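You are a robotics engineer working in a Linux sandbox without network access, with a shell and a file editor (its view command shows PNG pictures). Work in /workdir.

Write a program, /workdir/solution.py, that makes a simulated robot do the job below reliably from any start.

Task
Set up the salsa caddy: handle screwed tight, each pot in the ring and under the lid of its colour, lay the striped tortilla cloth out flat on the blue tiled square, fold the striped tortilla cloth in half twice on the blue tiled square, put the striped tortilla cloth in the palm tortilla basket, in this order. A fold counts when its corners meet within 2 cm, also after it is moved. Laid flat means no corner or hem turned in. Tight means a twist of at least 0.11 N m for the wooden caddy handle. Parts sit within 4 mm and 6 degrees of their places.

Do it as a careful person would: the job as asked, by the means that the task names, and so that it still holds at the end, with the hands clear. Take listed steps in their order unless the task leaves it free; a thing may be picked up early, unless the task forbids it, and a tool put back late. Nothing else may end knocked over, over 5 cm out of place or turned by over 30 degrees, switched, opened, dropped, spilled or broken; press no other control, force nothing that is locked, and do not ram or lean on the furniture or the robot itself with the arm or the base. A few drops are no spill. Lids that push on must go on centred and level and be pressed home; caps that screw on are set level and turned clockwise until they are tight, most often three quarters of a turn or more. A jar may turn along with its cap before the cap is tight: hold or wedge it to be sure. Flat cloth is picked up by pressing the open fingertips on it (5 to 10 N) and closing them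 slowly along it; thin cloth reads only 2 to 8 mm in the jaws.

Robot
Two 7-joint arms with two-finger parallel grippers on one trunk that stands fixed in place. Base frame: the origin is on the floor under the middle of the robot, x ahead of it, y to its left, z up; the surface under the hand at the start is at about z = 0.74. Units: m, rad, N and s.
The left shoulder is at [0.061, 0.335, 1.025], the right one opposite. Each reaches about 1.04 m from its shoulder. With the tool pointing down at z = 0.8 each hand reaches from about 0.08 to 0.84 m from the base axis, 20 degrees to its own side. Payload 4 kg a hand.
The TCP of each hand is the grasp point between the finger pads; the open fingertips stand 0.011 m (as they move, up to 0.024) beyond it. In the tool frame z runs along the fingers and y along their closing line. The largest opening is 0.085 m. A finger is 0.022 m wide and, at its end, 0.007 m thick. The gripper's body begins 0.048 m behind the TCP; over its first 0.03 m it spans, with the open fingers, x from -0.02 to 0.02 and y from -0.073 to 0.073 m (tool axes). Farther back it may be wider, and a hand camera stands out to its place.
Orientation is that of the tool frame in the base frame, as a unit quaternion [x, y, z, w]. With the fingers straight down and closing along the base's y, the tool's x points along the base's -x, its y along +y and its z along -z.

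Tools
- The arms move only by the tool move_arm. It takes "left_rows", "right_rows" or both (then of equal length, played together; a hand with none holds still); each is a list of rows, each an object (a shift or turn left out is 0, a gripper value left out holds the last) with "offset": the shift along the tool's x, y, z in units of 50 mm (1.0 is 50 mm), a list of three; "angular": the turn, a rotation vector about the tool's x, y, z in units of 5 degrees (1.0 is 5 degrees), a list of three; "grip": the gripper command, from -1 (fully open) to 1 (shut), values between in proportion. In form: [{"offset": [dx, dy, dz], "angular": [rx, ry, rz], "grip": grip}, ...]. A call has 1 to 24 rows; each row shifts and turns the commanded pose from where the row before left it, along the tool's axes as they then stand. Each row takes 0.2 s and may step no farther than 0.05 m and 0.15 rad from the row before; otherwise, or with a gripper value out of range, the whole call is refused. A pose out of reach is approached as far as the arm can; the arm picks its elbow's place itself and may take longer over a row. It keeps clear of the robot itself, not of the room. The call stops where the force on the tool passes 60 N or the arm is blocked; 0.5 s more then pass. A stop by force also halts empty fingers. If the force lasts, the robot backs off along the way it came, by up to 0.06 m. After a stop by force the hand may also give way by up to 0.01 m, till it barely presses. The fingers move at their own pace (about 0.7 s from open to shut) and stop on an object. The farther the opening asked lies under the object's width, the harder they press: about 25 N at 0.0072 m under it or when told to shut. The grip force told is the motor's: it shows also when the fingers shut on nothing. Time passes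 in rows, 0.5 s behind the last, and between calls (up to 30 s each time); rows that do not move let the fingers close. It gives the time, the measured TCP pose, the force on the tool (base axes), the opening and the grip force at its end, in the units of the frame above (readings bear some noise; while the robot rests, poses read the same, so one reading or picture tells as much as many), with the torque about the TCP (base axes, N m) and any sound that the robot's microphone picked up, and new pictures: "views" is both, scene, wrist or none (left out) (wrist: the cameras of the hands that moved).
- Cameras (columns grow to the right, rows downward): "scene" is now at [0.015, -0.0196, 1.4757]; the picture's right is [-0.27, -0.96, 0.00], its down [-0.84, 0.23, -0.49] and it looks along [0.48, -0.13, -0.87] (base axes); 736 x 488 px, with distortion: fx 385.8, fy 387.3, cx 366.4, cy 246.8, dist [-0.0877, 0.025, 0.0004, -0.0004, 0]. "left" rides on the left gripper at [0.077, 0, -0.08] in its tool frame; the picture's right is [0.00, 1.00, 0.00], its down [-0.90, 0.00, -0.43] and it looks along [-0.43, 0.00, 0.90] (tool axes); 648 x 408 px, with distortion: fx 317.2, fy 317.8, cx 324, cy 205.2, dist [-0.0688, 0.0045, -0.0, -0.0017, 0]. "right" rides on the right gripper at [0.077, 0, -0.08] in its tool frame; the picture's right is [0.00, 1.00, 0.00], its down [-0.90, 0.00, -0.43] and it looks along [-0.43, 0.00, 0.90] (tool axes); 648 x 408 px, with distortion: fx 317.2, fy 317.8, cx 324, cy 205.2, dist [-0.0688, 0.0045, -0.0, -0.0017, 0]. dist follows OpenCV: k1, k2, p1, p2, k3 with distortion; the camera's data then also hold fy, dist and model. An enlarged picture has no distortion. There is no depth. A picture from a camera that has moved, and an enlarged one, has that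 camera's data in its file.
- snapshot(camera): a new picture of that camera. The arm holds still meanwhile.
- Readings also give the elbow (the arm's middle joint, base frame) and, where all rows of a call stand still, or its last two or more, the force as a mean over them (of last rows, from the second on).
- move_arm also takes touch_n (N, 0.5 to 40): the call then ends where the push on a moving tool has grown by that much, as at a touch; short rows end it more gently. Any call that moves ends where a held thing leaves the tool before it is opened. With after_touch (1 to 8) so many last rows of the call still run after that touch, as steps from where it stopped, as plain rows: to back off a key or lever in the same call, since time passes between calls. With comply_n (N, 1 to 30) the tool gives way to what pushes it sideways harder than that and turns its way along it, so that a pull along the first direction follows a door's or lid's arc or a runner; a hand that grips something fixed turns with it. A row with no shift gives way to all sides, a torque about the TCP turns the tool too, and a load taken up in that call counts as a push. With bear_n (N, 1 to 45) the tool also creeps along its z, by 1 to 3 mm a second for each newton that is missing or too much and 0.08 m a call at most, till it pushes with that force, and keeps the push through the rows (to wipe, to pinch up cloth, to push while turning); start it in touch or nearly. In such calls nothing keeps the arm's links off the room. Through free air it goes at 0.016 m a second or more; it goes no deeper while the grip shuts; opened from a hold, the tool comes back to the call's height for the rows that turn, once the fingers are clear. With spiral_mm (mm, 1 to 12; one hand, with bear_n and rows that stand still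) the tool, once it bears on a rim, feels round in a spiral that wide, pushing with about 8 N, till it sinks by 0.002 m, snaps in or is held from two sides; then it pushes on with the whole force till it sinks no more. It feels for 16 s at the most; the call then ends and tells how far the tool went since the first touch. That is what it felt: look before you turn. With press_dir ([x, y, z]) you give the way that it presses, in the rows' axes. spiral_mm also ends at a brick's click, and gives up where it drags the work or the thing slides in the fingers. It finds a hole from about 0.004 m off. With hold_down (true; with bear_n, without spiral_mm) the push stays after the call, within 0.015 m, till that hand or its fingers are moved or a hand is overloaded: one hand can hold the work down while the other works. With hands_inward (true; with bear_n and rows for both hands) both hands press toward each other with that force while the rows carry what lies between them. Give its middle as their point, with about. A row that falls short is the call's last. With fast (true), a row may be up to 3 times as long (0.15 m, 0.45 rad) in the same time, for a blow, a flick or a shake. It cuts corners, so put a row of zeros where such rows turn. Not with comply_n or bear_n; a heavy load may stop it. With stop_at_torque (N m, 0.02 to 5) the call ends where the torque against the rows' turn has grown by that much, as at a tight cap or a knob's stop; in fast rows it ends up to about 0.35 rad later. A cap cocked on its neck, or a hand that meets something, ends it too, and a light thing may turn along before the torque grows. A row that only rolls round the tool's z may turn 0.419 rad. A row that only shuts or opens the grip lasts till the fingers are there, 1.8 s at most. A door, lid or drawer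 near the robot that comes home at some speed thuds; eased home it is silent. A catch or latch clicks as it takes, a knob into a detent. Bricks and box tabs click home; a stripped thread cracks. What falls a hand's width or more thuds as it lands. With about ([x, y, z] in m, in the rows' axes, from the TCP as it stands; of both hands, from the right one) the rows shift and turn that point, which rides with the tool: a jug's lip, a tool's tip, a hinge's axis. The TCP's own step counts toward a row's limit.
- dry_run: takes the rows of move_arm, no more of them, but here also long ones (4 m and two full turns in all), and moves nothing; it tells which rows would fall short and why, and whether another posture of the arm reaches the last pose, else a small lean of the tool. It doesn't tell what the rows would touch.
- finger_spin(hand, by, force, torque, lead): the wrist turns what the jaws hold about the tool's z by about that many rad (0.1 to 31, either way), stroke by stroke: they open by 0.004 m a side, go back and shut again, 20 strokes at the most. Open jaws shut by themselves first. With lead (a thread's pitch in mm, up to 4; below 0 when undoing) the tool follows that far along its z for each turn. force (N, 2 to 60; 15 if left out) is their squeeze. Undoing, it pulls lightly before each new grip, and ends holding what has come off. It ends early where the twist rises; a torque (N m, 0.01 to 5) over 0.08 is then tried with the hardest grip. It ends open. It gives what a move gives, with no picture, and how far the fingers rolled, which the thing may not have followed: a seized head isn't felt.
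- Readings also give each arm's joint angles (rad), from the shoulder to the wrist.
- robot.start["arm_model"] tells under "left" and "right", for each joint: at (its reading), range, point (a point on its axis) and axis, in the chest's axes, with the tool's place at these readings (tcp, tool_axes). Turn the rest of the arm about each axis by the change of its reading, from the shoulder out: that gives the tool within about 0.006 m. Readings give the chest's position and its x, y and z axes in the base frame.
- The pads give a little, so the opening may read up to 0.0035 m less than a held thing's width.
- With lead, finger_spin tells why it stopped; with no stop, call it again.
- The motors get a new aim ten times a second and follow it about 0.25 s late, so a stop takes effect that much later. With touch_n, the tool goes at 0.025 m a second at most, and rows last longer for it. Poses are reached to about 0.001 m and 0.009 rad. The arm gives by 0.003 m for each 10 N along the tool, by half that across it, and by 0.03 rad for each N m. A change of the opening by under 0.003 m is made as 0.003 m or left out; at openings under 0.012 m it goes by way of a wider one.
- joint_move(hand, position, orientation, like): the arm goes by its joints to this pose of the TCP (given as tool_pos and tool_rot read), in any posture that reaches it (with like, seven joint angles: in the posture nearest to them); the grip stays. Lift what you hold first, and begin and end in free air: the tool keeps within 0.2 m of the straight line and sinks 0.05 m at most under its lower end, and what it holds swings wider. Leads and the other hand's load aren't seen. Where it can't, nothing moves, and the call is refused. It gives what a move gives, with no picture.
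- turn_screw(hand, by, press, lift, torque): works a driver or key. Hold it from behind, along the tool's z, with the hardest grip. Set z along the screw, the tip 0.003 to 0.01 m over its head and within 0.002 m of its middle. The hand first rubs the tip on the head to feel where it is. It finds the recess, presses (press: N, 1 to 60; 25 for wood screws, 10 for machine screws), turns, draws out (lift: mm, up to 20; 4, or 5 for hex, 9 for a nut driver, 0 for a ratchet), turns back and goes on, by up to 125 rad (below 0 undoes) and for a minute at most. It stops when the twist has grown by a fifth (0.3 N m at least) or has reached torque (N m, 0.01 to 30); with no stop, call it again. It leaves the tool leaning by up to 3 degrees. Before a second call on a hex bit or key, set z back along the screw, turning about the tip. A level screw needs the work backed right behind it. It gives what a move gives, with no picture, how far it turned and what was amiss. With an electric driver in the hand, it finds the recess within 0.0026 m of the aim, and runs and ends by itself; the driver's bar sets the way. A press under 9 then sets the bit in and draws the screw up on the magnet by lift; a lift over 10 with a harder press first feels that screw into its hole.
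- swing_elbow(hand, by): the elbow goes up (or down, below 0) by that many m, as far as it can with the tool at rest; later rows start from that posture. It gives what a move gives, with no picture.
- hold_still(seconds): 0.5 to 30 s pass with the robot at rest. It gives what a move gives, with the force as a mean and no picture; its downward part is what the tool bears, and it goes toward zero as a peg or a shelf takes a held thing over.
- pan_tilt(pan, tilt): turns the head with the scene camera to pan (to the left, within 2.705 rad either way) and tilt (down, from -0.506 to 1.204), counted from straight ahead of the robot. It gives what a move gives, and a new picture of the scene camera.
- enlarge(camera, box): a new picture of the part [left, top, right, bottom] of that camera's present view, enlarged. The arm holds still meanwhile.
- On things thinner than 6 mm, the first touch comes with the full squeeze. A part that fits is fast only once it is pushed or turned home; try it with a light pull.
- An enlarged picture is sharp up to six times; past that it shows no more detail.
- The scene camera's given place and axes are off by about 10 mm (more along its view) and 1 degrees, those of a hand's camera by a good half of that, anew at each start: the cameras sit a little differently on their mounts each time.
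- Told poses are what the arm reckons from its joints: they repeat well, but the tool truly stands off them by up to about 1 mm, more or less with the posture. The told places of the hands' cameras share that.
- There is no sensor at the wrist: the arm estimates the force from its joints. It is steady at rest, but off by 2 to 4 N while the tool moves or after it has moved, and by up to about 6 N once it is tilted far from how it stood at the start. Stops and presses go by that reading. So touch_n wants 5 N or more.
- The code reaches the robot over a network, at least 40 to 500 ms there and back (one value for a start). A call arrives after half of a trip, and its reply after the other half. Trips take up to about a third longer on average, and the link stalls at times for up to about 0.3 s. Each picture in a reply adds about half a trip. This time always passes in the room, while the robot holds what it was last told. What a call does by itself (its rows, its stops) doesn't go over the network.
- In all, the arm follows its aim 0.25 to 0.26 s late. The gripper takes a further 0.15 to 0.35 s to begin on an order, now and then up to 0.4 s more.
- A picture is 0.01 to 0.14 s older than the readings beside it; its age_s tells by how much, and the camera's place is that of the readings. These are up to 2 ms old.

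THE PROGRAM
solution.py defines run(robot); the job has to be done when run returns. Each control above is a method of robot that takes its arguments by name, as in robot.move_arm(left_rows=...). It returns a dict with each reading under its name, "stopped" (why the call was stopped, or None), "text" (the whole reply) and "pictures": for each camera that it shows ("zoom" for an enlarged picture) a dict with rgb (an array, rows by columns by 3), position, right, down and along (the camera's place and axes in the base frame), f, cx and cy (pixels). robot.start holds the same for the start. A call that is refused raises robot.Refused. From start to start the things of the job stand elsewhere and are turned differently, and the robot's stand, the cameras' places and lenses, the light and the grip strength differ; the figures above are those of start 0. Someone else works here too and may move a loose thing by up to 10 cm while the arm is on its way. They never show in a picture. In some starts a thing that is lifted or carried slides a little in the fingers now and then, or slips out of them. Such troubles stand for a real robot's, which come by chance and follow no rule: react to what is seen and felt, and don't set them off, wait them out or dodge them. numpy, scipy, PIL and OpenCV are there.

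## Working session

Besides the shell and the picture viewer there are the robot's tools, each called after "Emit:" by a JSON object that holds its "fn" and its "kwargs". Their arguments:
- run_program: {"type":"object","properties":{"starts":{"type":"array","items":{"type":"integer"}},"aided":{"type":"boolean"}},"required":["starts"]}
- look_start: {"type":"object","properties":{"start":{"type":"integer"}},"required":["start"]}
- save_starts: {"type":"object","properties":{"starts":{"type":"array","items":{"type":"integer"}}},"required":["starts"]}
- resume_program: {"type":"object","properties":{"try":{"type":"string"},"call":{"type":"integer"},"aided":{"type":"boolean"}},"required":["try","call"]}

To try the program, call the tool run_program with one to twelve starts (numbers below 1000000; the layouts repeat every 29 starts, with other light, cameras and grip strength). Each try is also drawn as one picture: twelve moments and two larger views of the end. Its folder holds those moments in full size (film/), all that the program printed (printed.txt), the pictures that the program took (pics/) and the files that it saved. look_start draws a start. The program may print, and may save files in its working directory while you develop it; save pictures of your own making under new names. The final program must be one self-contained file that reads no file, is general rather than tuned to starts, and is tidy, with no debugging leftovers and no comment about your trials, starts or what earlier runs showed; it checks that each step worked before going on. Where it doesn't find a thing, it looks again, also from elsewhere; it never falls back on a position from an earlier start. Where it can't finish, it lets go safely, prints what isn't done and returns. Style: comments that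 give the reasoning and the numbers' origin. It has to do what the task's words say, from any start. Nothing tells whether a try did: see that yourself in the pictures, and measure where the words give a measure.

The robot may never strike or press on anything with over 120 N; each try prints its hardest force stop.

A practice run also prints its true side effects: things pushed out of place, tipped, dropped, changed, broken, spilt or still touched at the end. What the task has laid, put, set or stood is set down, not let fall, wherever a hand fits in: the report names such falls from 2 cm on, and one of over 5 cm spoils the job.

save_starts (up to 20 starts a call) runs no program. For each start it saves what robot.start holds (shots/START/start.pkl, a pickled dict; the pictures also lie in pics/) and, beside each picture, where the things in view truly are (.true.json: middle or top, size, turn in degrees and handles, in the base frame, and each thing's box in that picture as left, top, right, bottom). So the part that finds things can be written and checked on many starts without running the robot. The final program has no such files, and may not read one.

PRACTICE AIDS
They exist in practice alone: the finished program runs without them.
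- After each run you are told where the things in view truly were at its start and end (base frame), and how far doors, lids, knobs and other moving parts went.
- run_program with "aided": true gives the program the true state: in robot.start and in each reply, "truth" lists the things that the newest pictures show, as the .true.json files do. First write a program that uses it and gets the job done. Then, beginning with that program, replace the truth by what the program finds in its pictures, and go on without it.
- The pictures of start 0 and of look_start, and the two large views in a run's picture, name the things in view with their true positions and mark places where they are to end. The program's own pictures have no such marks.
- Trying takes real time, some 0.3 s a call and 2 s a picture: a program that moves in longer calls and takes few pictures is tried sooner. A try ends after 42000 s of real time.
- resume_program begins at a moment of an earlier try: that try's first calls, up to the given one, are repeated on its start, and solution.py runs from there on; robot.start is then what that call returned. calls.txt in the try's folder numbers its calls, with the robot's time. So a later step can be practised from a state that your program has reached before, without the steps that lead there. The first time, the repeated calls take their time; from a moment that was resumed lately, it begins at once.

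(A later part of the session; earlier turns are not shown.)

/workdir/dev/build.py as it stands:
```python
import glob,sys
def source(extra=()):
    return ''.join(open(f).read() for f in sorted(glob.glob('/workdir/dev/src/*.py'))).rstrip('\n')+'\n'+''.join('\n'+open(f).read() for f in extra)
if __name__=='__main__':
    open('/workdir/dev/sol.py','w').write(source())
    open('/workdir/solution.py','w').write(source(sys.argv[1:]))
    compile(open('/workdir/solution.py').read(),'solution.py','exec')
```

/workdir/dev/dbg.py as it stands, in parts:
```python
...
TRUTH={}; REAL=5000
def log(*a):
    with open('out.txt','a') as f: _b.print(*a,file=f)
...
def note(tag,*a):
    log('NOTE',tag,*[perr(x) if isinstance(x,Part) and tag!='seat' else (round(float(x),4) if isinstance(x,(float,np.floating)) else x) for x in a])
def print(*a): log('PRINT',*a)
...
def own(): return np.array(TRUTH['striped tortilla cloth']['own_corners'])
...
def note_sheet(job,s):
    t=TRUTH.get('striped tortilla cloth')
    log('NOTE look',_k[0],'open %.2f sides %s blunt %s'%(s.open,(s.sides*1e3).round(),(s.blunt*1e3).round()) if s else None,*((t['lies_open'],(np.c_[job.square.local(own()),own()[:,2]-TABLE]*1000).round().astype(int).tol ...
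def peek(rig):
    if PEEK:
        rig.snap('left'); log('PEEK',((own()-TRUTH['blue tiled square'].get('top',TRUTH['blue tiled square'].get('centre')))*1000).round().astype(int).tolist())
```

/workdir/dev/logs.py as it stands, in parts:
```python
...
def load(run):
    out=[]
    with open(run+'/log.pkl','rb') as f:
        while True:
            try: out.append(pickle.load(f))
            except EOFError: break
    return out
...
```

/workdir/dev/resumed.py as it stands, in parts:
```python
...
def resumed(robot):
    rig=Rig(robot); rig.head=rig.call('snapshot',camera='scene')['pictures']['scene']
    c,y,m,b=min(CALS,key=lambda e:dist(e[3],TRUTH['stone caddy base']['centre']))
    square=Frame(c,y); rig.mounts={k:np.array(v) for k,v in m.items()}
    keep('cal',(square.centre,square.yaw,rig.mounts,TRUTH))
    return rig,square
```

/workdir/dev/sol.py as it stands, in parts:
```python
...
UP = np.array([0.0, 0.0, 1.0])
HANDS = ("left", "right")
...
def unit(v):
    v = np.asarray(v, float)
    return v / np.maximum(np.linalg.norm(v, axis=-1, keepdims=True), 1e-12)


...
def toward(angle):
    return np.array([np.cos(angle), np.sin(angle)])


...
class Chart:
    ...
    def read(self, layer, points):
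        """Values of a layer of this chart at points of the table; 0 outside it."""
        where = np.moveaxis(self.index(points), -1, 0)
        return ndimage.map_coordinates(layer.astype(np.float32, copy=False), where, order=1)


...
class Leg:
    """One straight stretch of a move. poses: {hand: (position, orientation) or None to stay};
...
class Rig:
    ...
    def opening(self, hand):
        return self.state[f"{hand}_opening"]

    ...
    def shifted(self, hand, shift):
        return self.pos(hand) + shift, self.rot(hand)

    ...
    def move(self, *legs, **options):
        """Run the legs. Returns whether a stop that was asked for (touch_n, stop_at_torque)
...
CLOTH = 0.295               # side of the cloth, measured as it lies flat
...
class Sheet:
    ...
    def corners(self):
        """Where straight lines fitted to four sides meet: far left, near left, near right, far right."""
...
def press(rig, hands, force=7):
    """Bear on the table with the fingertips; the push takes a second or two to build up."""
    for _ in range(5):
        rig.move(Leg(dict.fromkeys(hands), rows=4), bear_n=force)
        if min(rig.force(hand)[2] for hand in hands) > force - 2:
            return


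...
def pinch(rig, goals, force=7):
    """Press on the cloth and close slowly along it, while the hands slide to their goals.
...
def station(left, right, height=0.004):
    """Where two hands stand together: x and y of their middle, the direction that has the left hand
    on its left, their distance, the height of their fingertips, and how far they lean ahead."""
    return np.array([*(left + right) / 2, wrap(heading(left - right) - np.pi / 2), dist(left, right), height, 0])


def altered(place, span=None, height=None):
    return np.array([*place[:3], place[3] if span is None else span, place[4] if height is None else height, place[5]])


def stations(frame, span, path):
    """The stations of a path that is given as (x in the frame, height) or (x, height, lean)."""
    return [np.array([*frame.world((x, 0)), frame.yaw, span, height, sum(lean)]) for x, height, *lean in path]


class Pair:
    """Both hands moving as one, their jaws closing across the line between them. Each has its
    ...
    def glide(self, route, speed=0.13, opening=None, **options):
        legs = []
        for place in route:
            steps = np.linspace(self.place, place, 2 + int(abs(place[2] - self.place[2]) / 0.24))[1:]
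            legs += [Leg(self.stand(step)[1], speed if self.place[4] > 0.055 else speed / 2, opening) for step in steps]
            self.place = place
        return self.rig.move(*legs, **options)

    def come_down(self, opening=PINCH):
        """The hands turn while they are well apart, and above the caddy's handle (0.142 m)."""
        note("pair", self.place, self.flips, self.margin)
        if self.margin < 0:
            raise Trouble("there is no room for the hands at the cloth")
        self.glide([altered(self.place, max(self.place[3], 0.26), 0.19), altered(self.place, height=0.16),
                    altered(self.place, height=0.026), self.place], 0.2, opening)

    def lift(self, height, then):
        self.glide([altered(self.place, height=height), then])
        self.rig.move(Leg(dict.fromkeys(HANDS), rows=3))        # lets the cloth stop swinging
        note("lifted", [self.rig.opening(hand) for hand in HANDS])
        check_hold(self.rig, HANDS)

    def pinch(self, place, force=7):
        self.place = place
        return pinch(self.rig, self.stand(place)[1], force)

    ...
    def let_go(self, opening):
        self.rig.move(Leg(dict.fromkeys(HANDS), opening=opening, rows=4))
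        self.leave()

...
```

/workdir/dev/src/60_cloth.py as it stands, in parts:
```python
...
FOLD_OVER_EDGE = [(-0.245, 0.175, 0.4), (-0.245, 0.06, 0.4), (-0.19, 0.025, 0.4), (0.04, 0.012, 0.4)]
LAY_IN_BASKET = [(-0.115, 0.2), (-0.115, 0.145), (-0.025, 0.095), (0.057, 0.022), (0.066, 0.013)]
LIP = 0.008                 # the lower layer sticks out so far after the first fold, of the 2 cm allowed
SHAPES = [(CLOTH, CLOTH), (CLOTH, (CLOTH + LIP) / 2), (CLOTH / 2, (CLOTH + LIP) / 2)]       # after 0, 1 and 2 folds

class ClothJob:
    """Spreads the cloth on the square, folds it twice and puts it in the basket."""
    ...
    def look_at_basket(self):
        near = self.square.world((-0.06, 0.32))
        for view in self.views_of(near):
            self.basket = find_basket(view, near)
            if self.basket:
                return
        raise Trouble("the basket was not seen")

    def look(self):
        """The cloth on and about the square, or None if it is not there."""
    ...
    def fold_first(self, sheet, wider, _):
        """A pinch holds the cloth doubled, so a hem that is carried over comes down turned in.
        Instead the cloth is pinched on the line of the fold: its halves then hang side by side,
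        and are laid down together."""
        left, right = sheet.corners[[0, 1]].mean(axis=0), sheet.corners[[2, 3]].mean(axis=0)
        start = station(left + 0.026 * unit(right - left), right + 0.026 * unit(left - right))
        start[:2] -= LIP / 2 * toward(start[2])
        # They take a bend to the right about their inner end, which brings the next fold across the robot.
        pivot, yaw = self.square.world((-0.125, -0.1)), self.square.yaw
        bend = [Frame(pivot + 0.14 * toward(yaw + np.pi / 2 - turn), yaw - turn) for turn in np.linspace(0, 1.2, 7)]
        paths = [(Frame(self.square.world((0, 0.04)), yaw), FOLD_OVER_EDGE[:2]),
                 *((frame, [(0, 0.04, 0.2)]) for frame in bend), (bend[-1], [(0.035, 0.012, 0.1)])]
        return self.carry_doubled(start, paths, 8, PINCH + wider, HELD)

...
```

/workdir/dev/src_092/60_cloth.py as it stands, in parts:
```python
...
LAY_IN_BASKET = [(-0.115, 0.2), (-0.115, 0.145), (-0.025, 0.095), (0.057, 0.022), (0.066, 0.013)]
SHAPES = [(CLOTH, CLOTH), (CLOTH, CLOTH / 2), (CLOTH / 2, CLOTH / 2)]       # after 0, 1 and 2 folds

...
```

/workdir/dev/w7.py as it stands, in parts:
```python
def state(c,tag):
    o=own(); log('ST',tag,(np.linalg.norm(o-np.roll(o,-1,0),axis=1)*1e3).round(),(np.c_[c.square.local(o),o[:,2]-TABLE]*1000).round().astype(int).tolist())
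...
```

```bash
cd /workdir/dev; cat hang.py folds.py | head -60; grep -h -E "^PEEK|NOTE act F|NOTE look|NOTE pair" /workdir/runs/093_start187/out.txt | tail -22 | cut -c1-200
```

```text
"""per-layer corners (a b c d) before, at pinch (shift), hanging, laid for fold N"""
import sys,glob,re,numpy as np
N=int(sys.argv[1])
f=lambda c:' '.join('(%4d,%4d,%2d)'%tuple(np.round(v)) for v in c)
for r in sys.argv[2:]:
  for run in sorted(glob.glob('/workdir/runs/'+r)):
    prev=None;P=[];O=[];order=None;np_=0
    for l in open(run+'/out.txt'):
        if l.startswith(('NOTE lifted','NOTE pinch')): O.append([round(x*1e3,1) for x in eval(re.search(r'\[.*?\]',l).group(0))])
        if l.startswith('PEEK'): P.append(np.array(eval(l[5:]))); np_+=1
        if l.startswith('NOTE look'):
            m=re.search(r'([\d.]+) (\[\[.*\]\])',l)
            if not m: continue
            o,c=float(m.group(1)),np.array(eval(m.group(2)))
            st=0 if o>.93 else prev+1 if P and prev is not None else None
            if st==0: order=[np.argmax(c[:,:2]@d) for d in ((1,1),(1,-1),(-1,-1),(-1,1))]
            elif st==N:
                D=np.linalg.norm(c[order][:,None]-c[order],axis=2)
                print(run.split('/')[-1],'look',l.split()[2],'peeks',np_-2,'gap %.0f'%(D.max() if N>1 else max(D[0,1],D[2,3])),O)
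                print('   was ',f(last[order]))
                if len(P)>0: print('   pin ',f((P[0]-last)[order]))
                if len(P)>1: print('   hang',f(P[1][order]))
                print('   laid',f(c[order]))
            prev=st;P=[];O=[];last=c
"""corners of the flat cloth: a far left, b near left, c near right, d far right; fold 1 lays a on b, d on c"""
import sys,glob,re,numpy as np
f=lambda v:'(%3d,%3d,%3d)'%tuple(np.round(v[:3]))
for r in sys.argv[1:]:
  for run in sorted(glob.glob('/workdir/runs/'+r)):
    act=None;pin=[];order=None;c=None
    for l in open(run+'/out.txt'):
        if l.startswith(('NOTE lifted','NOTE pinch')): pin=[round(x*1e3,1) for x in eval(re.search(r'\[.*?\]',l).group(0))]
        if l.startswith('NOTE act F'):
            act=l.split()[2]
            if act=='F1' and c is not None: order=[np.argmax(c[:,:2]@d) for d in ((1,1),(-1,1),(-1,-1),(1,-1))]
            skip=act=='F3'
        if l.startswith('NOTE look'):
            m=re.search(r'([\d.]+) (\[\[.*\]\])',l)
            if not m: continue
            c=np.array(eval(m.group(2)))
            if act and skip: skip=False; continue
            if act and order:
                k=c[order]; D=np.linalg.norm(k[:,None]-k,axis=2)
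                g=max(D[0,1],D[2,3]) if act=='F1' or act=='F2x' else D.max()
                print(run.split('/')[-1].replace('_start',':').ljust(8),act.ljust(3),'%3d'%g,'a-b%s d-c%s'%(f(k[0]-k[1]),f(k[3]-k[2])),'b-c%s'%f(k[1]-k[2]) if act in('F2','F3','F3x') else ' '*16,pin,re.sub(r'[.\[\]]+( |$)',' ',l[10:l.index(m.group(0))]).replace('[','').replace('  ',' '))
            act=None
NOTE look 8 open 0.97 sides [289. 296. 293. 279.] blunt [5. 4. 1. 6.] 0.97 [[-151, 145, 6], [131, 134, 1], [141, -153, 1], [-150, -150, 1]]
NOTE pair [ 0.4122 -0.1888 -1.5775  0.225   0.004   0.    ] (0, 3.141592653589793) 0.0147
NOTE look 9 open 0.93 sides [263. 292. 294. 286.] blunt [5. 4. 6. 3.] 0.94 [[-131, -160, 6], [-135, 129, 1], [126, 146, 2], [162, -140, 3]]
NOTE pair [ 0.4109  0.0553 -1.5367  0.2703  0.004   0.    ] (3.141592653589793, 0) 0.0146
NOTE look 10 open 0.99 sides [292. 293. 291. 289.] blunt [2. 2. 4. 2.] 0.98 [[-143, -149, 6], [-146, 145, 1], [151, 151, 3], [150, -139, 3]]
NOTE pair [ 0.4173 -0.0674 -0.0072  0.239   0.004   0.    ] (3.141592653589793, 3.141592653589793) 0.0144
PEEK [[-127, -147, 6], [-127, 144, 1], [134, 152, 3], [130, -143, 3]]
PEEK [[-263, -110, 44], [-257, 180, 39], [-230, 187, 39], [-249, -104, 39]]
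NOTE act F1
NOTE look 11 open 0.51 sides [299. 147. 294. 147.] blunt [4. 5. 2. 1.] 0.52 [[-168, -15, 7], [103, 92, 1], [112, 94, 1], [-165, -12, 1]]
NOTE pair [ 0.4166 -0.1064  0.38    0.0951  0.004   0.    ] (0, 0) 0.0135
NOTE act F2x
NOTE look 12 open 0.50 sides [301. 148. 286. 145.] blunt [7. 7. 2. 2.] 0.51 [[-165, -10, 7], [104, 89, 1], [120, 90, 1], [-159, -7, 1]]
NOTE pair [ 0.4193 -0.1042  0.3502  0.0944  0.004   0.    ] (0, 0) 0.0135
PEEK [[-144, 2, 7], [84, 83, 1], [104, 85, 1], [-138, 4, 1]]
PEEK [[-274, 81, 38], [-245, 83, 46], [-250, 78, 25], [-264, 73, 26]]
NOTE act F2
NOTE look 13 open 0.27 sides [160. 158. 149. 142.] blunt [ 2. 11.  6.  2.] 0.27 [[-92, 88, 5], [-78, 96, 1], [-94, 88, 2], [-97, 72, 3]]
NOTE look 14 open 0.27 sides [160. 158. 149. 143.] blunt [ 2. 11.  6.  2.] 0.27 [[-92, 88, 5], [-78, 96, 1], [-94, 88, 2], [-97, 72, 3]]
NOTE pair [ 0.3529 -0.0546  0.0483  0.0931  0.004   0.    ] (0, 0) 0.0135
NOTE look 15 open 0.61 sides [266. 182. 292. 205.] blunt [ 1.  5. 33.  7.] 0.6 [[-154, 71, 1], [105, 109, 1], [103, -40, 9], [-42, -83, 3]]
NOTE pair [ 0.3957 -0.0171 -1.4057  0.2007  0.004   0.    ] (0, 3.141592653589793) 0.0147
```

```bash
cd /workdir/dev; cat > ga.py <<'E'
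"""fold 2: length gathered by each layer at the pinch, hanging heights, final gap"""
import sys,glob,re,numpy as np
for r in sys.argv[1:]:
  for run in sorted(glob.glob('/workdir/runs/'+r)):
    order=None;c=None;P=[];act=None;pin=None;span=0
    for l in open(run+'/out.txt'):
        if l.startswith('NOTE pinch'): pin=l[11:].strip()
        if l.startswith('NOTE pair'): span=float(re.findall(r'[-\d.]+',l)[3])
        if l.startswith('PEEK'): P.append(np.array(eval(l[5:])))
        if l.startswith('NOTE act F'):
            act=l.split()[2]
            if act=='F1' and c is not None: order=[np.argmax(c[:,:2]@d) for d in ((1,1),(-1,1),(-1,-1),(1,-1))]
        if l.startswith('NOTE look'):
            m=re.search(r'([\d.]+) (\[\[.*\]\])',l)
            if not m: continue
            n=np.array(eval(m.group(2)))
            if act=='F2' and order and len(P)>=2:
                w,p,h,e=c[order],P[-2][order],P[-1][order],n[order]
                L=lambda k,i,j:np.linalg.norm(k[i,:2]-k[j,:2])
                u=(w[0]-w[3])[:2]/L(w,0,3); v=np.array([-u[1],u[0]])
                print(run[14:].replace('_start',':'),'span %3.0f'%(span*1e3),'len',round(L(w,0,3)),round(L(w,1,2)),'moved abcd',np.round((p-w)[:,:2]@u).astype(int),'gath ad %2.0f bc %2.0f'%(L(w,0,3)-L(p,0,3),L(w,1,2)-L(p,1,2)),'hang z',h[:,2],'y',h[:,1]-h[:,1].min(),'gap %2.0f'%np.linalg.norm(e[:,None]-e,axis=2).max(),pin)
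            c=n;P=[];act=None
E
python3 ga.py '08*' '09*' 2>&1 | cut -c1-200
```

```text
092:130 span  93 len 290 288 moved abcd [-11 -11  17  15] gath ad 26 bc 28 hang z [30 35 39 34] y [ 9  0 11  6] gap 11 [0.0024, 0.0027] [44.7, 21.4]
093:186 span  94 len 296 295 moved abcd [-18 -18  20  21] gath ad 39 bc 38 hang z [41 37 46 38] y [13  0 15  8] gap 10 [0.0026, 0.0029] [36.6, 9.4]
093:187 span  94 len 295 287 moved abcd [-17 -21  24  23] gath ad 40 bc 45 hang z [25 46 38 26] y [ 5 10  8  0] gap 31 [0.0032, 0.0024] [8.5, 39.8]
093:189 span  94 len 296 289 moved abcd [-22 -23  23  17] gath ad 39 bc 46 hang z [29 40 41 31] y [17 11 19  0] gap 21 [0.003, 0.003] [9.7, 13.9]
093:191 span  92 len 285 282 moved abcd [-16 -37  21  10] gath ad 26 bc 58 hang z [28 36 40 29] y [11  0 19  7] gap 22 [0.0024, 0.0024] [17.7, 35.8]
093:192 span  95 len 298 298 moved abcd [-20 -26  17  18] gath ad 38 bc 43 hang z [  1  33  32 -29] y [ 35 184 184   0] gap 235 [0.0024, 0.002] [14.0, 27.0]
093:193 span  94 len 291 285 moved abcd [-17 -19  15  16] gath ad 33 bc 34 hang z [34 34 37 32] y [3 5 1 0] gap  5 [0.0031, 0.0041] [11.1, 6.3]
093:194 span  92 len 293 286 moved abcd [-23 -28  16  13] gath ad 36 bc 44 hang z [31 48 40 32] y [ 3 10  8  0] gap 19 [0.0084, 0.0036] [28.9, 6.1]
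093:195 span  94 len 296 290 moved abcd [-15 -30  19  21] gath ad 36 bc 48 hang z [31 47 40 31] y [13 28  0 20] gap 43 [0.0027, 0.0056] [42.6, 6.5]
093:196 span  95 len 295 289 moved abcd [-19 -34  20  14] gath ad 33 bc 54 hang z [26 45 42 24] y [21 21  9  0] gap 31 [0.0023, 0.0023] [27.1, 13.8]
093:197 span  93 len 292 295 moved abcd [-13 -14  22  22] gath ad 35 bc 36 hang z [34 39 44 33] y [ 3  0 14  6] gap 11 [0.0023, 0.0023] [28.7, 36.5]
095:130 span  94 len 295 290 moved abcd [-8 -8 16  3] gath ad 12 bc 25 hang z [-2 42 45  6] y [ 0 55 68  3] gap 79 [0.002] [18.4]
096:130 span  94 len 295 295 moved abcd [-20 -29  21  15] gath ad 35 bc 49 hang z [37 59 50 41] y [12 19 16  0] gap 22 [0.0031] [14.5]
097:130 span 120 len 297 295 moved abcd [-15 -13  19  17] gath ad 32 bc 32 hang z [-5 45 45  5] y [ 0 75 72  7] gap 116 [0.002, 0.0031] [12.5, 16.9]
```

```bash
cd /workdir/dev; cat > gb.py <<'E'
"""all older fold-2 samples: gathered, hanging, press, jaws"""
import sys,glob,re,numpy as np
for r in sys.argv[1:]:
  for run in sorted(glob.glob('/workdir/runs/'+r)):
    prev=None;P=[];order=None;G=[];bear=None;lastm='';span=0
    try: F=open(run+'/out.txt')
    except Exception: continue
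    for l in F:
        if 'move_arm' in l:
            lastm=l
            m=re.search(r"'bear_n': (\d+)",l)
            if m and not P: bear=m.group(1)
        if l.startswith('NOTE pair'): span=float(re.findall(r'[-\d.]+',l)[3])
        if l.startswith('PEEK'):
            try: P.append(np.array(eval(l[5:]))); G.append(' '.join('%.1f/%2.0f'%(float(o)*1e3,float(g)) for o,g in re.findall(r' o=([-\d.e]+) g=([-\d.e]+)',lastm)))
            except Exception: pass
        if l.startswith('NOTE look'):
            m=re.search(r'([\d.]+) (\[\[.*\]\])',l)
            if not m: continue
            o,c=float(m.group(1)),np.array(eval(m.group(2)))
            st=0 if o>.93 else prev+1 if P and prev is not None else prev if not P else None
            if st==0: order=[np.argmax(c[:,:2]@d) for d in ((1,1),(-1,1),(-1,-1),(1,-1))]
            elif st==2 and len(P)>=2:
                w,p,h,e=last[order],P[-2][order],P[-1][order],c[order]
                L=lambda k,i,j:np.linalg.norm(k[i,:2]-k[j,:2])
                prs=((0,3),(1,2)) if L(w,0,3)>200 else ((0,1),(3,2))
                print(run[14:].replace('_start',':').ljust(8),'span %3.0f'%(span*1e3),'bear',bear,'gath',*['%2.0f'%(L(w,*q)-L(p,*q)) for q in prs],'hang',*['%3.0f'%h[list(q),2].mean() for q in prs],'gap %3.0f'%np.linalg.norm(e[:,None]-e,axis=2).max(),'|',G[-2],'|',G[-1],len(P))
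            prev=st;P=[];G=[];last=c
E
python3 gb.py '06*' '07*' '08*' '09*' 2>&1 | cut -c1-160
```

```text
073:130  span  98 bear 16 gath 71 66 hang  48  47 gap  15 | 3.1/31 2.4/45 | 2.7/30 2.4/44 2
073:132  span 101 bear 16 gath 68 60 hang  49  35 gap  52 | 3.2/23 2.7/23 | 3.2/23 2.7/23 2
073:140  span 101 bear 16 gath 69 63 hang  44  42 gap  36 | 2.9/34 3.2/10 | 2.9/33 3.2/11 2
079:174  span  91 bear 16 gath 39 32 hang  43  28 gap  43 | 8.1/30 2.8/30 | 2.8/14 2.8/31 2
079:175  span  89 bear 16 gath 41 33 hang  46  32 gap  27 | 4.4/26 2.3/26 | 3.2/26 2.0/26 2
079:178  span  90 bear 16 gath 49 35 hang  48  34 gap  72 | 2.9/19 4.0/ 6 | 2.9/18 4.0/ 6 2
079:179  span  88 bear 16 gath 39 40 hang  50  32 gap  29 | 3.2/13 3.2/28 | 2.0/10 2.9/28 2
079:180  span  92 bear 16 gath 40 31 hang  41  31 gap  44 | 7.6/21 4.4/ 5 | 2.7/23 4.0/ 5 2
079:180  span  90 bear 16 gath 34 29 hang  35  26 gap  28 | 9.2/23 4.4/ 4 | 2.7/ 9 2.1/23 2
079:181  span  91 bear 16 gath 41 39 hang  42  39 gap  28 | 2.4/24 3.2/12 | 2.4/24 2.7/11 2
079:183  span  89 bear 16 gath 30 21 hang  34  -8 gap 117 | 1.6/40 3.2/ 7 | 1.6/40 3.2/ 7 2
079:184  span  89 bear 16 gath 42 42 hang  52  44 gap  38 | 3.2/11 4.4/19 | 2.3/ 8 2.3/26 2
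092:130  span  93 bear 16 gath 26 28 hang  32  37 gap  11 | 2.4/45 2.7/21 | 2.4/45 2.7/21 2
093:186  span  94 bear 16 gath 39 38 hang  40  42 gap  10 | 2.6/37 2.9/ 9 | 1.9/36 2.9/10 2
093:187  span  94 bear 16 gath 40 45 hang  26  42 gap  31 | 3.2/ 8 2.4/40 | 2.4/ 7 2.4/40 2
093:189  span  94 bear 16 gath 39 46 hang  30  40 gap  21 | 3.0/10 3.0/14 | 2.2/ 8 3.0/14 2
093:191  span  92 bear 16 gath 26 58 hang  28  38 gap  22 | 2.4/18 2.4/36 | 2.1/16 2.4/36 2
093:192  span  95 bear 16 gath 38 43 hang -14  32 gap 235 | 2.4/14 2.0/27 | 2.0/12 1.5/27 2
093:193  span  94 bear 16 gath 33 34 hang  33  36 gap   5 | 3.1/11 4.1/ 6 | 2.9/11 3.6/ 6 2
093:194  span  92 bear 16 gath 36 44 hang  32  44 gap  19 | 8.4/29 3.6/ 6 | 2.9/ 7 3.6/ 5 2
093:195  span  94 bear 16 gath 36 48 hang  31  44 gap  43 | 2.7/43 5.6/ 6 | 2.4/43 2.0/44 2
093:196  span  95 bear 16 gath 33 54 hang  25  44 gap  31 | 2.3/27 2.3/14 | 2.1/27 2.1/11 2
093:197  span  93 bear 16 gath 35 36 hang  34  42 gap  11 | 2.3/29 2.3/36 | 2.3/28 2.3/37 2
095:130  span  94 bear 8 gath 12 25 hang   2  44 gap  79 | 2.0/18 | 2.0/19 2.7/14 4
096:130  span  94 bear 8 gath 35 49 hang  39  54 gap  22 | 3.1/14 | 2.7/14 2.7/15 4
097:130  span 120 bear None gath 32 32 hang   0  45 gap 116 | 2.0/12 3.1/17 | 2.0/12 3.1/18 3
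```

```bash
cd /workdir/runs; sed -n '95,128p' 097_start130/calls.txt | cut -c1-220; ls 097_start130 097_start130/pics | head -50
```

```text
95 218.6 s enlarge
96 218.9 s enlarge
97 219.1 s snapshot
98 220.0 s move_arm
99 220.2 s enlarge
100 221.8 s move_arm
101 221.9 s enlarge
102 222.2 s enlarge
103 228.1 s move_arm
104 228.2 s snapshot
105 229.7 s move_arm
106 231.1 s move_arm
107 237.5 s move_arm
108 237.6 s snapshot
109 243.0 s move_arm
110 244.2 s move_arm
111 244.3 s snapshot
112 250.1 s move_arm
113 255.7 s move_arm
114 257.3 s move_arm
115 259.5 s move_arm
116 260.4 s move_arm
117 262.5 s move_arm
118 263.5 s move_arm
119 268.6 s move_arm
120 268.7 s enlarge
121 274.7 s move_arm
122 274.8 s snapshot
123 276.5 s move_arm
124 277.9 s move_arm
125 292.0 s move_arm
126 292.1 s snapshot
127 297.8 s move_arm
128 299.0 s move_arm
097_start130:
cal.pkl
calls.txt
film
film.png
log.pkl
look01.pkl
look02.pkl
look03.pkl
out.txt
pics
printed.txt
solution.py

097_start130/pics:
122_zoom.json
122_zoom.png
123_scene.json
123_scene.png
125_zoom.json
125_zoom.png
127_zoom.json
127_zoom.png
128_zoom.json
128_zoom.png
130_left.json
130_left.png
135_left.json
135_left.png
139_left.json
139_left.png
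149_zoom.json
149_zoom.png
152_left.json
152_left.png
157_left.json
157_left.png
160_left.json
160_left.png
169_zoom.json
169_zoom.png
```

```bash
cd /workdir/dev; cat > pt.py <<'E'
import sys,glob,pickle,numpy as np,re
from scipy.spatial.transform import Rotation as R
rows=[]
for run in sorted(glob.glob('/workdir/runs/093*')):
    L={}
    with open(run+'/log.pkl','rb') as f:
        while 1:
            try: n,name,r=pickle.load(f); L[n]=r
            except EOFError: break
    T=open(run+'/out.txt').read().split('\n')
    for i,l in enumerate(T):
        if l.startswith('NOTE pinch') and 'r[1' in T[i-1] and 'l[1' in T[i-1]:
            n=int(re.search(r'#(\d+)',T[i-1]).group(1)); a,b=L[n-1],L[n]
            d=[np.linalg.norm(np.subtract(a[h+'_tool_pos'],b[h+'_tool_pos'])[:2])*1e3 for h in('left','right')]
            t=[np.degrees((R.from_quat(a[h+'_tool_rot']).inv()*R.from_quat(b[h+'_tool_rot'])).magnitude()) for h in('left','right')]
            rows.append((b['clock']-a['clock'],*d,*t,b['left_finger_force'],b['right_finger_force'],int(re.search(r"bear_n': (\d+)",T[i-1]).group(1))))
np.set_printoptions(precision=1,suppress=True,linewidth=200); print(np.array(sorted(rows))[::2])
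print([x for x in b['text'].split('\n') if not x.startswith(('left_','right_','truth'))])
E
python3 pt.py
```

```text
[[ 3.6  0.2  1.8  0.3  0.5 14.4 21.7  7. ]
 [ 3.7  0.5  1.4  0.3  0.9 42.4 14.2  7. ]
 [ 3.8  1.3  0.8  1.1  0.3 25.5 27.8  7. ]
 [ 3.9  0.7  2.2  0.6  0.2 37.  14.3  7. ]
 [ 3.9 21.5 20.4  1.1  1.1  8.6  6.7  8. ]
 [ 3.9  1.   1.5  0.6  1.2 16.3 40.1 16. ]
 [ 4.1 18.3 21.8  1.4  0.9 18.6 15.7  8. ]
 [ 4.3  0.3  2.1  0.4  0.3 27.9 29.   7. ]
 [ 4.3 17.9 21.8  1.2  0.8  5.6 19.2  8. ]
 [ 4.4  1.3  2.1  0.5  0.7 20.3 16.3  7. ]
 [ 5.2  0.9  3.   0.4  0.7 23.  27.1  7. ]
 [ 5.9  1.6  4.3  0.4  0.6 33.4 33.2  7. ]
 [ 6.1  1.   1.   0.6  0.3 32.7 32.4  7. ]
 [ 6.4  1.1  1.7  0.3  0.2 36.  27.   7. ]
 [ 6.5  0.9  1.7  0.1  0.7 41.7 41.7  7. ]
 [ 6.6  3.2  2.2  1.   0.7 35.8 36.1 16. ]
 [ 7.2  1.7  2.   0.4  0.7 41.6 41.9  8. ]
 [ 8.7  1.3  1.2  0.5  0.6 17.9 18.6  8. ]
 [ 8.8  1.   1.3  0.5  0.1 26.9  5.8  7. ]
 [ 8.9  0.4  1.2  0.2  0.2 11.5 14.6  7. ]
 [ 8.9  0.7  0.5  0.5  0.4  4.2 27.5  7. ]
 [ 9.   0.5  1.2  0.4  0.8 22.3 19.1  8. ]
 [ 9.   1.2  1.3  0.2  0.6 29.4 20.7  8. ]
 [ 9.1  0.9  1.7  0.6  0.5 14.8 16.2  8. ]
 [ 9.1  1.5  0.3  0.8  0.5 14.8 15.3  7. ]
 [ 9.2  1.8  0.7  0.4  0.4  5.   6.3  7. ]
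 [ 9.3  1.3  0.3  0.6  0.9 11.4 15.8  7. ]
 [ 9.4  1.3  0.1  0.7  0.4  9.5 28.3  7. ]
 [ 9.8  1.6  2.5  0.5  1.   9.7 13.9 16. ]
 [10.4  1.4  0.7  0.3  0.6 10.7  9.3  7. ]
 [10.7  0.4  1.4  0.8  0.7 36.6  9.4 16. ]
 [10.7  2.3  2.   0.3  0.2 42.2 41.7  7. ]
 [10.9  1.8  2.9  0.8  0.5  6.6  5.3  7. ]
 [11.   2.1  1.1  0.8  0.6 35.9 36.3  7. ]
 [11.1  2.2  1.6  0.6  0.7 13.3 10.5  7. ]
 [11.5  0.7  0.9  0.6  0.4 36.9 19.3  7. ]
 [12.2  2.8  2.1  0.8  0.3 17.7 35.8 16. ]
 [14.4  1.4  1.6  0.4  0.5 41.7 12.3  7. ]
 [15.3  0.8  1.9  0.7  0.3 41.9 41.6  7. ]
 [15.7  1.1  1.   0.5  0.8 43.  43.   8. ]
 [16.4  2.   2.1  0.1  0.5 36.3 37.2  7. ]]
['clock: 966.9', "left joints allow a turn about the tool's z of: [5.934, -2.094]", "right joints allow a turn about the tool's z of: [1.745, -6.109]", 'chest position: [-0.0002, -0.0001, 1.0249]', 'chest axes: [[1.0, 0.0, 0.0003], [0.0, 1.0, 0.0001], [-0.0003, -0.0001, 1.0]]', 'head pan, tilt: [0.173, 1.026]']
```

```bash
cd /workdir/dev; python3 - <<'E'
import re
p='src/60_cloth.py'; s=open(p).read()
s=s.replace('''LIP = 0.008                 # the lower layer sticks out so far after the first fold, of the 2 cm allowed
SHAPES = [(CLOTH, CLOTH), (CLOTH, (CLOTH + LIP) / 2), (CLOTH / 2, (CLOTH + LIP) / 2)]       # after 0, 1 and 2 folds''','''SHAPES = [(CLOTH, CLOTH), (CLOTH, CLOTH / 2), (CLOTH / 2, CLOTH / 2)]       # after 0, 1 and 2 folds''')
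s=s.replace('''        start[:2] -= LIP / 2 * toward(start[2])
''','')
open(p,'w').write(s)
E
cat > a1.py <<'E'
PEEK=True
INS,FORCE,OP=0.014,8,0.04
def jaws(rig): note('jaws',*['%.1f/%.0f'%(rig.opening(h)*1e3,rig.state[h+'_finger_force']) for h in HANDS])
def squeeze(rig,hands,**o):
    for back in (0.0035,0.005,0.007):
        weak=[h for h in hands if rig.state[h+'_finger_force']<30]
        if not weak: return
        with contextlib.suppress(Slipped):
            rig.move(Leg(dict.fromkeys(weak),opening=back,rows=2),Leg(dict.fromkeys(weak),opening=0,rows=3),**o)
        jaws(rig)
def run(robot):
    rig,sq=resumed(robot)
    try:
        c=ClothJob(rig,sq,np.array(TRUTH['stone caddy base']['centre'][:2]))
        sheet=c.look(); c.look_at_basket(); note_sheet(c,sheet)
        left,right=sheet.corners[[0,1]].mean(axis=0),sheet.corners[[2,3]].mean(axis=0)
        start=station(left+INS*unit(right-left),right+0.016*unit(left-right))
        route=stations(c.spot,start[3]-0.001,FOLD_OVER_EDGE)
        pair=Pair(rig,c.blocks,[start,route[0],altered(route[-1],height=0.05)])
        pair.come_down(OP); peek(rig)
        pair.pinch(start,FORCE); peek(rig)
        squeeze(rig,HANDS); peek(rig)
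        for h in (0.02,0.06):
            pair.glide([altered(start,height=h)]); jaws(rig); peek(rig)
        pair.lift(route[0][4],route[0]); jaws(rig); peek(rig)
        pair.glide(route[1:],0.1); jaws(rig)
        pair.let_go(0.022); note('act','F2')
        note_sheet(c,c.look())
    except Exception: log(_tb.format_exc())
    o=own(); log('NOTE act END %.0f'%(1e3*np.linalg.norm(o[:,None]-o,axis=2).max()))
E
python3 build.py dbg.py resumed.py a1.py
```

```text
(no output)
```

Emit:
{"fn": "resume_program", "kwargs": {"try": "097_start130", "call": 120, "aided": true}}

```text
start 130: the program ran to its end; ended at 312 s after 27 calls; force stops 0; side effects: none; picture: runs/098_start130/film.png
truly, at the start (base frame, m): stone caddy base middle [0.559, -0.22, 0.756], turned -84.0 degrees; red salsa pot middle [0.363, -0.186, 0.769], turned 141.0 degrees; red pot lid middle [0.283, -0.288, 0.763], turned -88.0 degrees; green salsa pot middle [0.275, -0.47, 0.769], turned 65.0 degrees; green pot lid middle [0.285, -0.366, 0.763], turned -88.0 degrees; white cream pot middle [0.365, -0.363, 0.769], turned -88.0 degrees; white pot lid middle [0.28, -0.21, 0.763], turned -88.0 degrees; wooden caddy handle middle [0.357, -0.442, 0.81], turned -88.0 degrees; striped tortilla cloth middle [0.605, 0.383, 0.756], its own corners [[0.729, 0.35, 0.766], [0.675, 0.429, 0.743], [0.564, 0.349, 0.747], [0.629, 0.351, 0.747]], 24% lying open; blue tiled square top [0.415, 0.03, 0.74], turned 90.0 degrees; tortilla basket top [0.34, 0.361, 0.745], turned -88.0 degrees; palm tortilla basket middle [0.34, 0.361, 0.76], turned -88.0 degrees; caddy leaflet middle [0.821, -0.075, 0.873], turned -90.0 degrees; purple prep board middle [0.324, -0.322, 0.744],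 turned -88.0 degrees
truly, at the end (base frame, m): stone caddy base middle [0.559, -0.22, 0.756], turned -84.0 degrees; red salsa pot middle [0.363, -0.186, 0.769], turned 141.0 degrees; red pot lid middle [0.283, -0.288, 0.763], turned -88.0 degrees; green salsa pot middle [0.275, -0.47, 0.769], turned 65.0 degrees; green pot lid middle [0.285, -0.366, 0.763], turned -88.0 degrees; white cream pot middle [0.365, -0.363, 0.769], turned -88.0 degrees; white pot lid middle [0.28, -0.21, 0.763], turned -88.0 degrees; wooden caddy handle middle [0.357, -0.442, 0.81], turned -88.0 degrees; striped tortilla cloth middle [0.394, 0.049, 0.744], its own corners [[0.321, 0.119, 0.741], [0.322, 0.112, 0.743], [0.323, 0.119, 0.75], [0.343, 0.129, 0.741]], 26% lying open; blue tiled square top [0.415, 0.03, 0.74], turned 90.0 degrees; tortilla basket top [0.34, 0.361, 0.745], turned -88.0 degrees; palm tortilla basket middle [0.34, 0.361, 0.76], turned -88.0 degrees; purple prep board middle [0.324, -0.322, 0.744], turned -88.0 degrees
```

```bash
cd /workdir/dev; grep -v -E "snapshot|enlarge" /workdir/runs/098_start130/out.txt | sed -E 's/ Mz=[-0-9.]+//g; s/ q7=[^]]*\]//g' | cut -c1-250 | sed -n 4,50p; cat rv.py; python3 rv.py 098_start130 0
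```

```text
NOTE basket 0.2152 [0.3384 0.3584] 0.0349
NOTE look 1 open 0.50 sides [300. 144. 291. 148.] blunt [7. 5. 2. 1.] 0.51 [[120, 86, 1], [-161, -10, 1], [-168, -15, 6], [108, 88, 2]]
NOTE pair [0.4127 0.0027 0.3384 0.1159 0.004  0.    ] (0, 0) 0.0144
  #7 move_arm t=277.5 real=265  l[24] p=[0.3932, 0.0634, 0.7674] F=[1.1, -1.7, 1.3] o=0.0394 g=0.1 r[24] p=[0.4326, -0.0562, 0.7659] F=[-0.2, 0.0, -1.1] o=0.0394 g=0.1  
PEEK [[120, 87, 1], [-161, -10, 1], [-168, -15, 6], [108, 89, 2]]
  #9 move_arm t=279.1 real=278 {'bear_n': 8} l[4] p=[0.3937, 0.0619, 0.7651] F=[-1.0, 1.6, 8.1] o=0.0401 g=0.7 r[4] p=[0.434, -0.0553, 0.7644] F=[-0.9, -1.1, 8.7] o=0.0401 g=1.5  
  #10 move_arm t=285.6 real=336 {'bear_n': 8} l[15] p=[0.3926, 0.0621, 0.767] F=[-1.3, -0.2, 8.2] o=0.0031 g=44.9 r[15] p=[0.4338, -0.0543, 0.7664] F=[-0.7, 0.2, 7.6] o=0.0024 g=44.7  
NOTE pinch [0.0031, 0.0024] [44.9, 44.7]
PEEK [[100, 87, 1], [-146, -4, 1], [-148, -4, 7], [81, 88, 1]]
PEEK [[100, 87, 1], [-146, -4, 1], [-148, -4, 7], [81, 88, 1]]
  #13 move_arm t=287.0 real=350  l[2] p=[0.39, 0.062, 0.7791] F=[-0.1, -3.8, 0.5] o=0.0024 g=44.9 r[2] p=[0.4309, -0.0565, 0.7795] F=[-0.6, 1.5, -0.8] o=0.0024 g=44.8  
NOTE jaws 2.4/45 2.4/45
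PEEK [[82, 91, 1], [-146, -4, 1], [-148, -3, 7], [68, 90, 2]]
  #15 move_arm t=288.7 real=366  l[4] p=[0.3922, 0.062, 0.824] F=[0.8, -1.9, -0.1] o=0.0024 g=44.7 r[4] p=[0.4339, -0.0558, 0.8237] F=[-0.6, 2.2, -2.1] o=0.0024 g=44.8  
NOTE jaws 2.4/45 2.4/45
PEEK [[67, 82, 1], [-121, 7, 1], [-123, 7, 7], [52, 81, 2]]
  #17 move_arm t=292.6 real=401  l[15] p=[0.1783, 0.1067, 0.9364] F=[-0.2, -1.6, 1.0] o=0.0024 g=44.6 r[15] p=[0.1787, -0.0156, 0.9376] F=[1.4, 0.4, 0.2] o=0.0024 g=45.1  
  #18 move_arm t=293.8 real=412  l[3] p=[0.179, 0.1068, 0.936] F=[-0.3, -1.5, 1.0] o=0.0024 g=44.4 r[3] p=[0.1792, -0.0157, 0.9372] F=[0.3, 1.2, -0.1] o=0.0024 g=45.1  
NOTE lifted [0.0024, 0.0024]
NOTE jaws 2.4/44 2.4/45
PEEK [[-252, 87, 37], [-264, 80, 43], [-272, 86, 48], [-241, 97, 60]]
  #20 move_arm t=299.5 real=468  l[24] p=[0.3672, 0.1041, 0.7776] F=[0.8, -1.4, 0.2] o=0.0024 g=45.3 r[24] p=[0.3666, -0.0174, 0.778] F=[0.0, -0.5, -2.1] o=0.0024 g=45.0  
  #21 move_arm t=302.1 real=494  l[10] p=[0.4622, 0.1032, 0.7722] F=[0.5, 1.1, 0.5] o=0.0024 g=44.9 r[10] p=[0.462, -0.0172, 0.7729] F=[-0.8, 0.9, -1.4] o=0.0024 g=44.7  
NOTE jaws 2.4/45 2.4/45
  #22 move_arm t=304.1 real=509  l[4] p=[0.4622, 0.103, 0.7724] F=[-0.2, 1.1, -0.1] o=0.0218 g=0.0 r[4] p=[0.4627, -0.017, 0.773] F=[-1.8, 0.9, -1.0] o=0.0224 g=0.0  
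  #23 move_arm t=305.4 real=517  l[2] p=[0.464, 0.1057, 0.787] F=[-0.3, -0.8, 0.6] o=0.0218 g=0.0 r[2] p=[0.4635, -0.0164, 0.7864] F=[0.1, 0.4, -1.7] o=0.0224 g=0.1  
  #24 move_arm t=307.7 real=520  l[7] p=[0.4637, 0.1067, 0.9212] F=[-0.5, -0.6, -0.7] o=0.0405 g=0.0 r[7] p=[0.4647, -0.0171, 0.921] F=[-1.4, 0.9, -0.9] o=0.0405 g=0.1  
  #25 move_arm t=308.7 real=521  l[2] p=[0.4644, 0.1752, 0.9624] F=[0.2, 0.9, 0.7] o=0.0405 g=0.1 r[2] p=[0.4639, -0.0857, 0.962] F=[-0.7, 0.1, -0.3] o=0.0405 g=0.0  
NOTE act F2
  #26 move_arm t=311.9 real=525  l[13] p=[0.4614, 0.3984, 1.0502] F=[1.0, -0.3, 0.4] o=0.0405 g=0.2 r[13] p=[0.4615, -0.3608, 1.0527] F=[0.6, -0.3, -0.7] o=0.0405 g=0.0  
NOTE look 2 open 0.26 sides [153. 154. 150. 143.] blunt [ 2. 11. 10.  4.] 0.26 [[-94, 89, 1], [-93, 82, 3], [-92, 89, 10], [-72, 99, 1]]
NOTE act END 27
import cv2,numpy as np,sys,glob
from common import montage
ims=[];L=[]
for p in sorted(glob.glob(f'/workdir/runs/{sys.argv[1]}_*/pics/*_left.png'))[int(sys.argv[2]):]:
    im=cv2.imread(p)[68:408,154:494]; ims.append(cv2.resize(im,(400,400),interpolation=cv2.INTER_CUBIC)); L.append(p[-12:-9])
montage(ims,'../view/a.png',4,400,L)Traceback (most recent call last):
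  File "/workdir/dev/rv.py", line 6, in <module>
    montage(ims,'../view/a.png',4,400,L)
    ~~~~~~~^^^^^^^^^^^^^^^^^^^^^^^^^^^^^
  File "/workdir/dev/montage.py", line 13, in montage
    h=max(i.shape[0] for i in ims)
ValueError: max() iterable argument is empty
```

View /workdir/view/a.png

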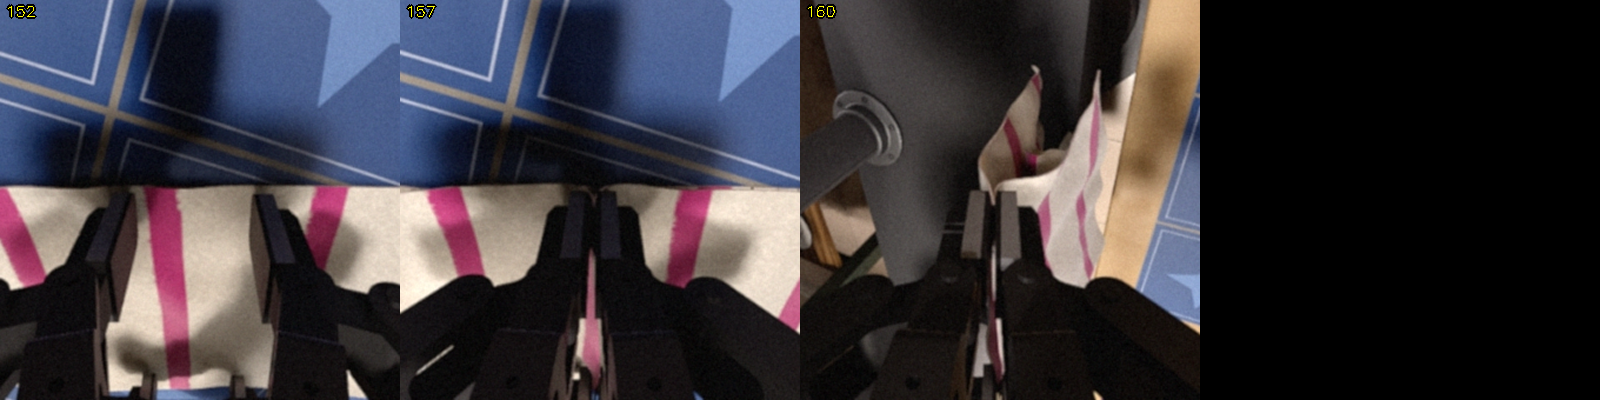

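```bash
cd /workdir/dev; python3 rv.py 098 0
```

```text
(no output)
```

View /workdir/view/a.png

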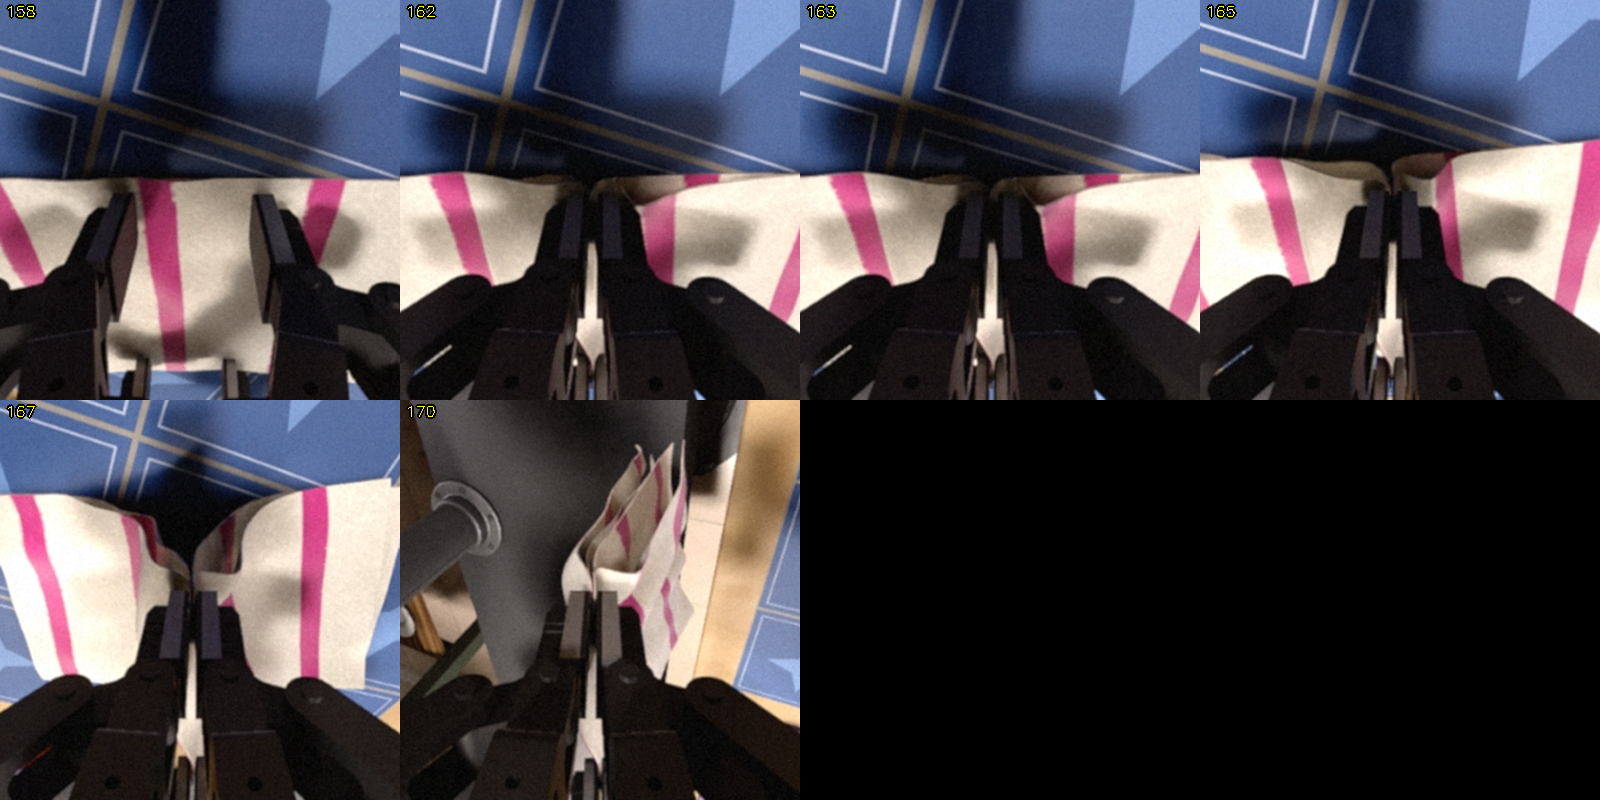

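```bash
cd /workdir/dev; cat > a2.py <<'E'
PEEK=True
INS,FORCE,OP=0.014,8,0.044
def jaws(rig): note('jaws',*['%.1f/%.0f'%(rig.opening(h)*1e3,rig.state[h+'_finger_force']) for h in HANDS])
def run(robot):
    rig,sq=resumed(robot)
    try:
        c=ClothJob(rig,sq,np.array(TRUTH['stone caddy base']['centre'][:2]))
        sheet=c.look(); c.look_at_basket(); note_sheet(c,sheet)
        left,right=sheet.corners[[0,1]].mean(axis=0),sheet.corners[[2,3]].mean(axis=0)
        start=station(left+INS*unit(right-left),right+0.016*unit(left-right))
        route=stations(c.spot,start[3]-0.001,FOLD_OVER_EDGE)
        pair=Pair(rig,c.blocks,[start,route[0],altered(route[-1],height=0.05)])
        pair.come_down(OP)
        press(rig,HANDS,FORCE); peek(rig)
        still=dict.fromkeys(HANDS)
        for a,b in ((44,36),(36,28),(28,20),(20,12)):
            rig.move(Leg(still,opening=(a/1e3,b/1e3),rows=2),bear_n=FORCE); jaws(rig); peek(rig)
        with contextlib.suppress(Slipped):
            rig.move(Leg({h:rig.shifted(h,UP*0.002) for h in HANDS}))
        jaws(rig); peek(rig)
        with contextlib.suppress(Slipped):
            rig.move(Leg(still,opening=0,rows=2))
        jaws(rig); peek(rig)
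        pair.lift(route[0][4],route[0]); jaws(rig); peek(rig)
        pair.glide(route[1:],0.1); jaws(rig)
        pair.let_go(0.022); note('act','F2')
        note_sheet(c,c.look())
    except Exception: log(_tb.format_exc())
    o=own(); log('NOTE act END %.0f'%(1e3*np.linalg.norm(o[:,None]-o,axis=2).max()))
E
python3 build.py dbg.py resumed.py a2.py; cat > ro.sh <<'E'
grep -v -E "snapshot|enlarge" /workdir/runs/$1_*/out.txt | sed -E 's/ Mz=[-0-9.]+//g; s/ q7=[^]]*\]//g' | cut -c1-230 | sed -n "${2:-5},${3:-60}p"
E
```

```text
(no output)
```

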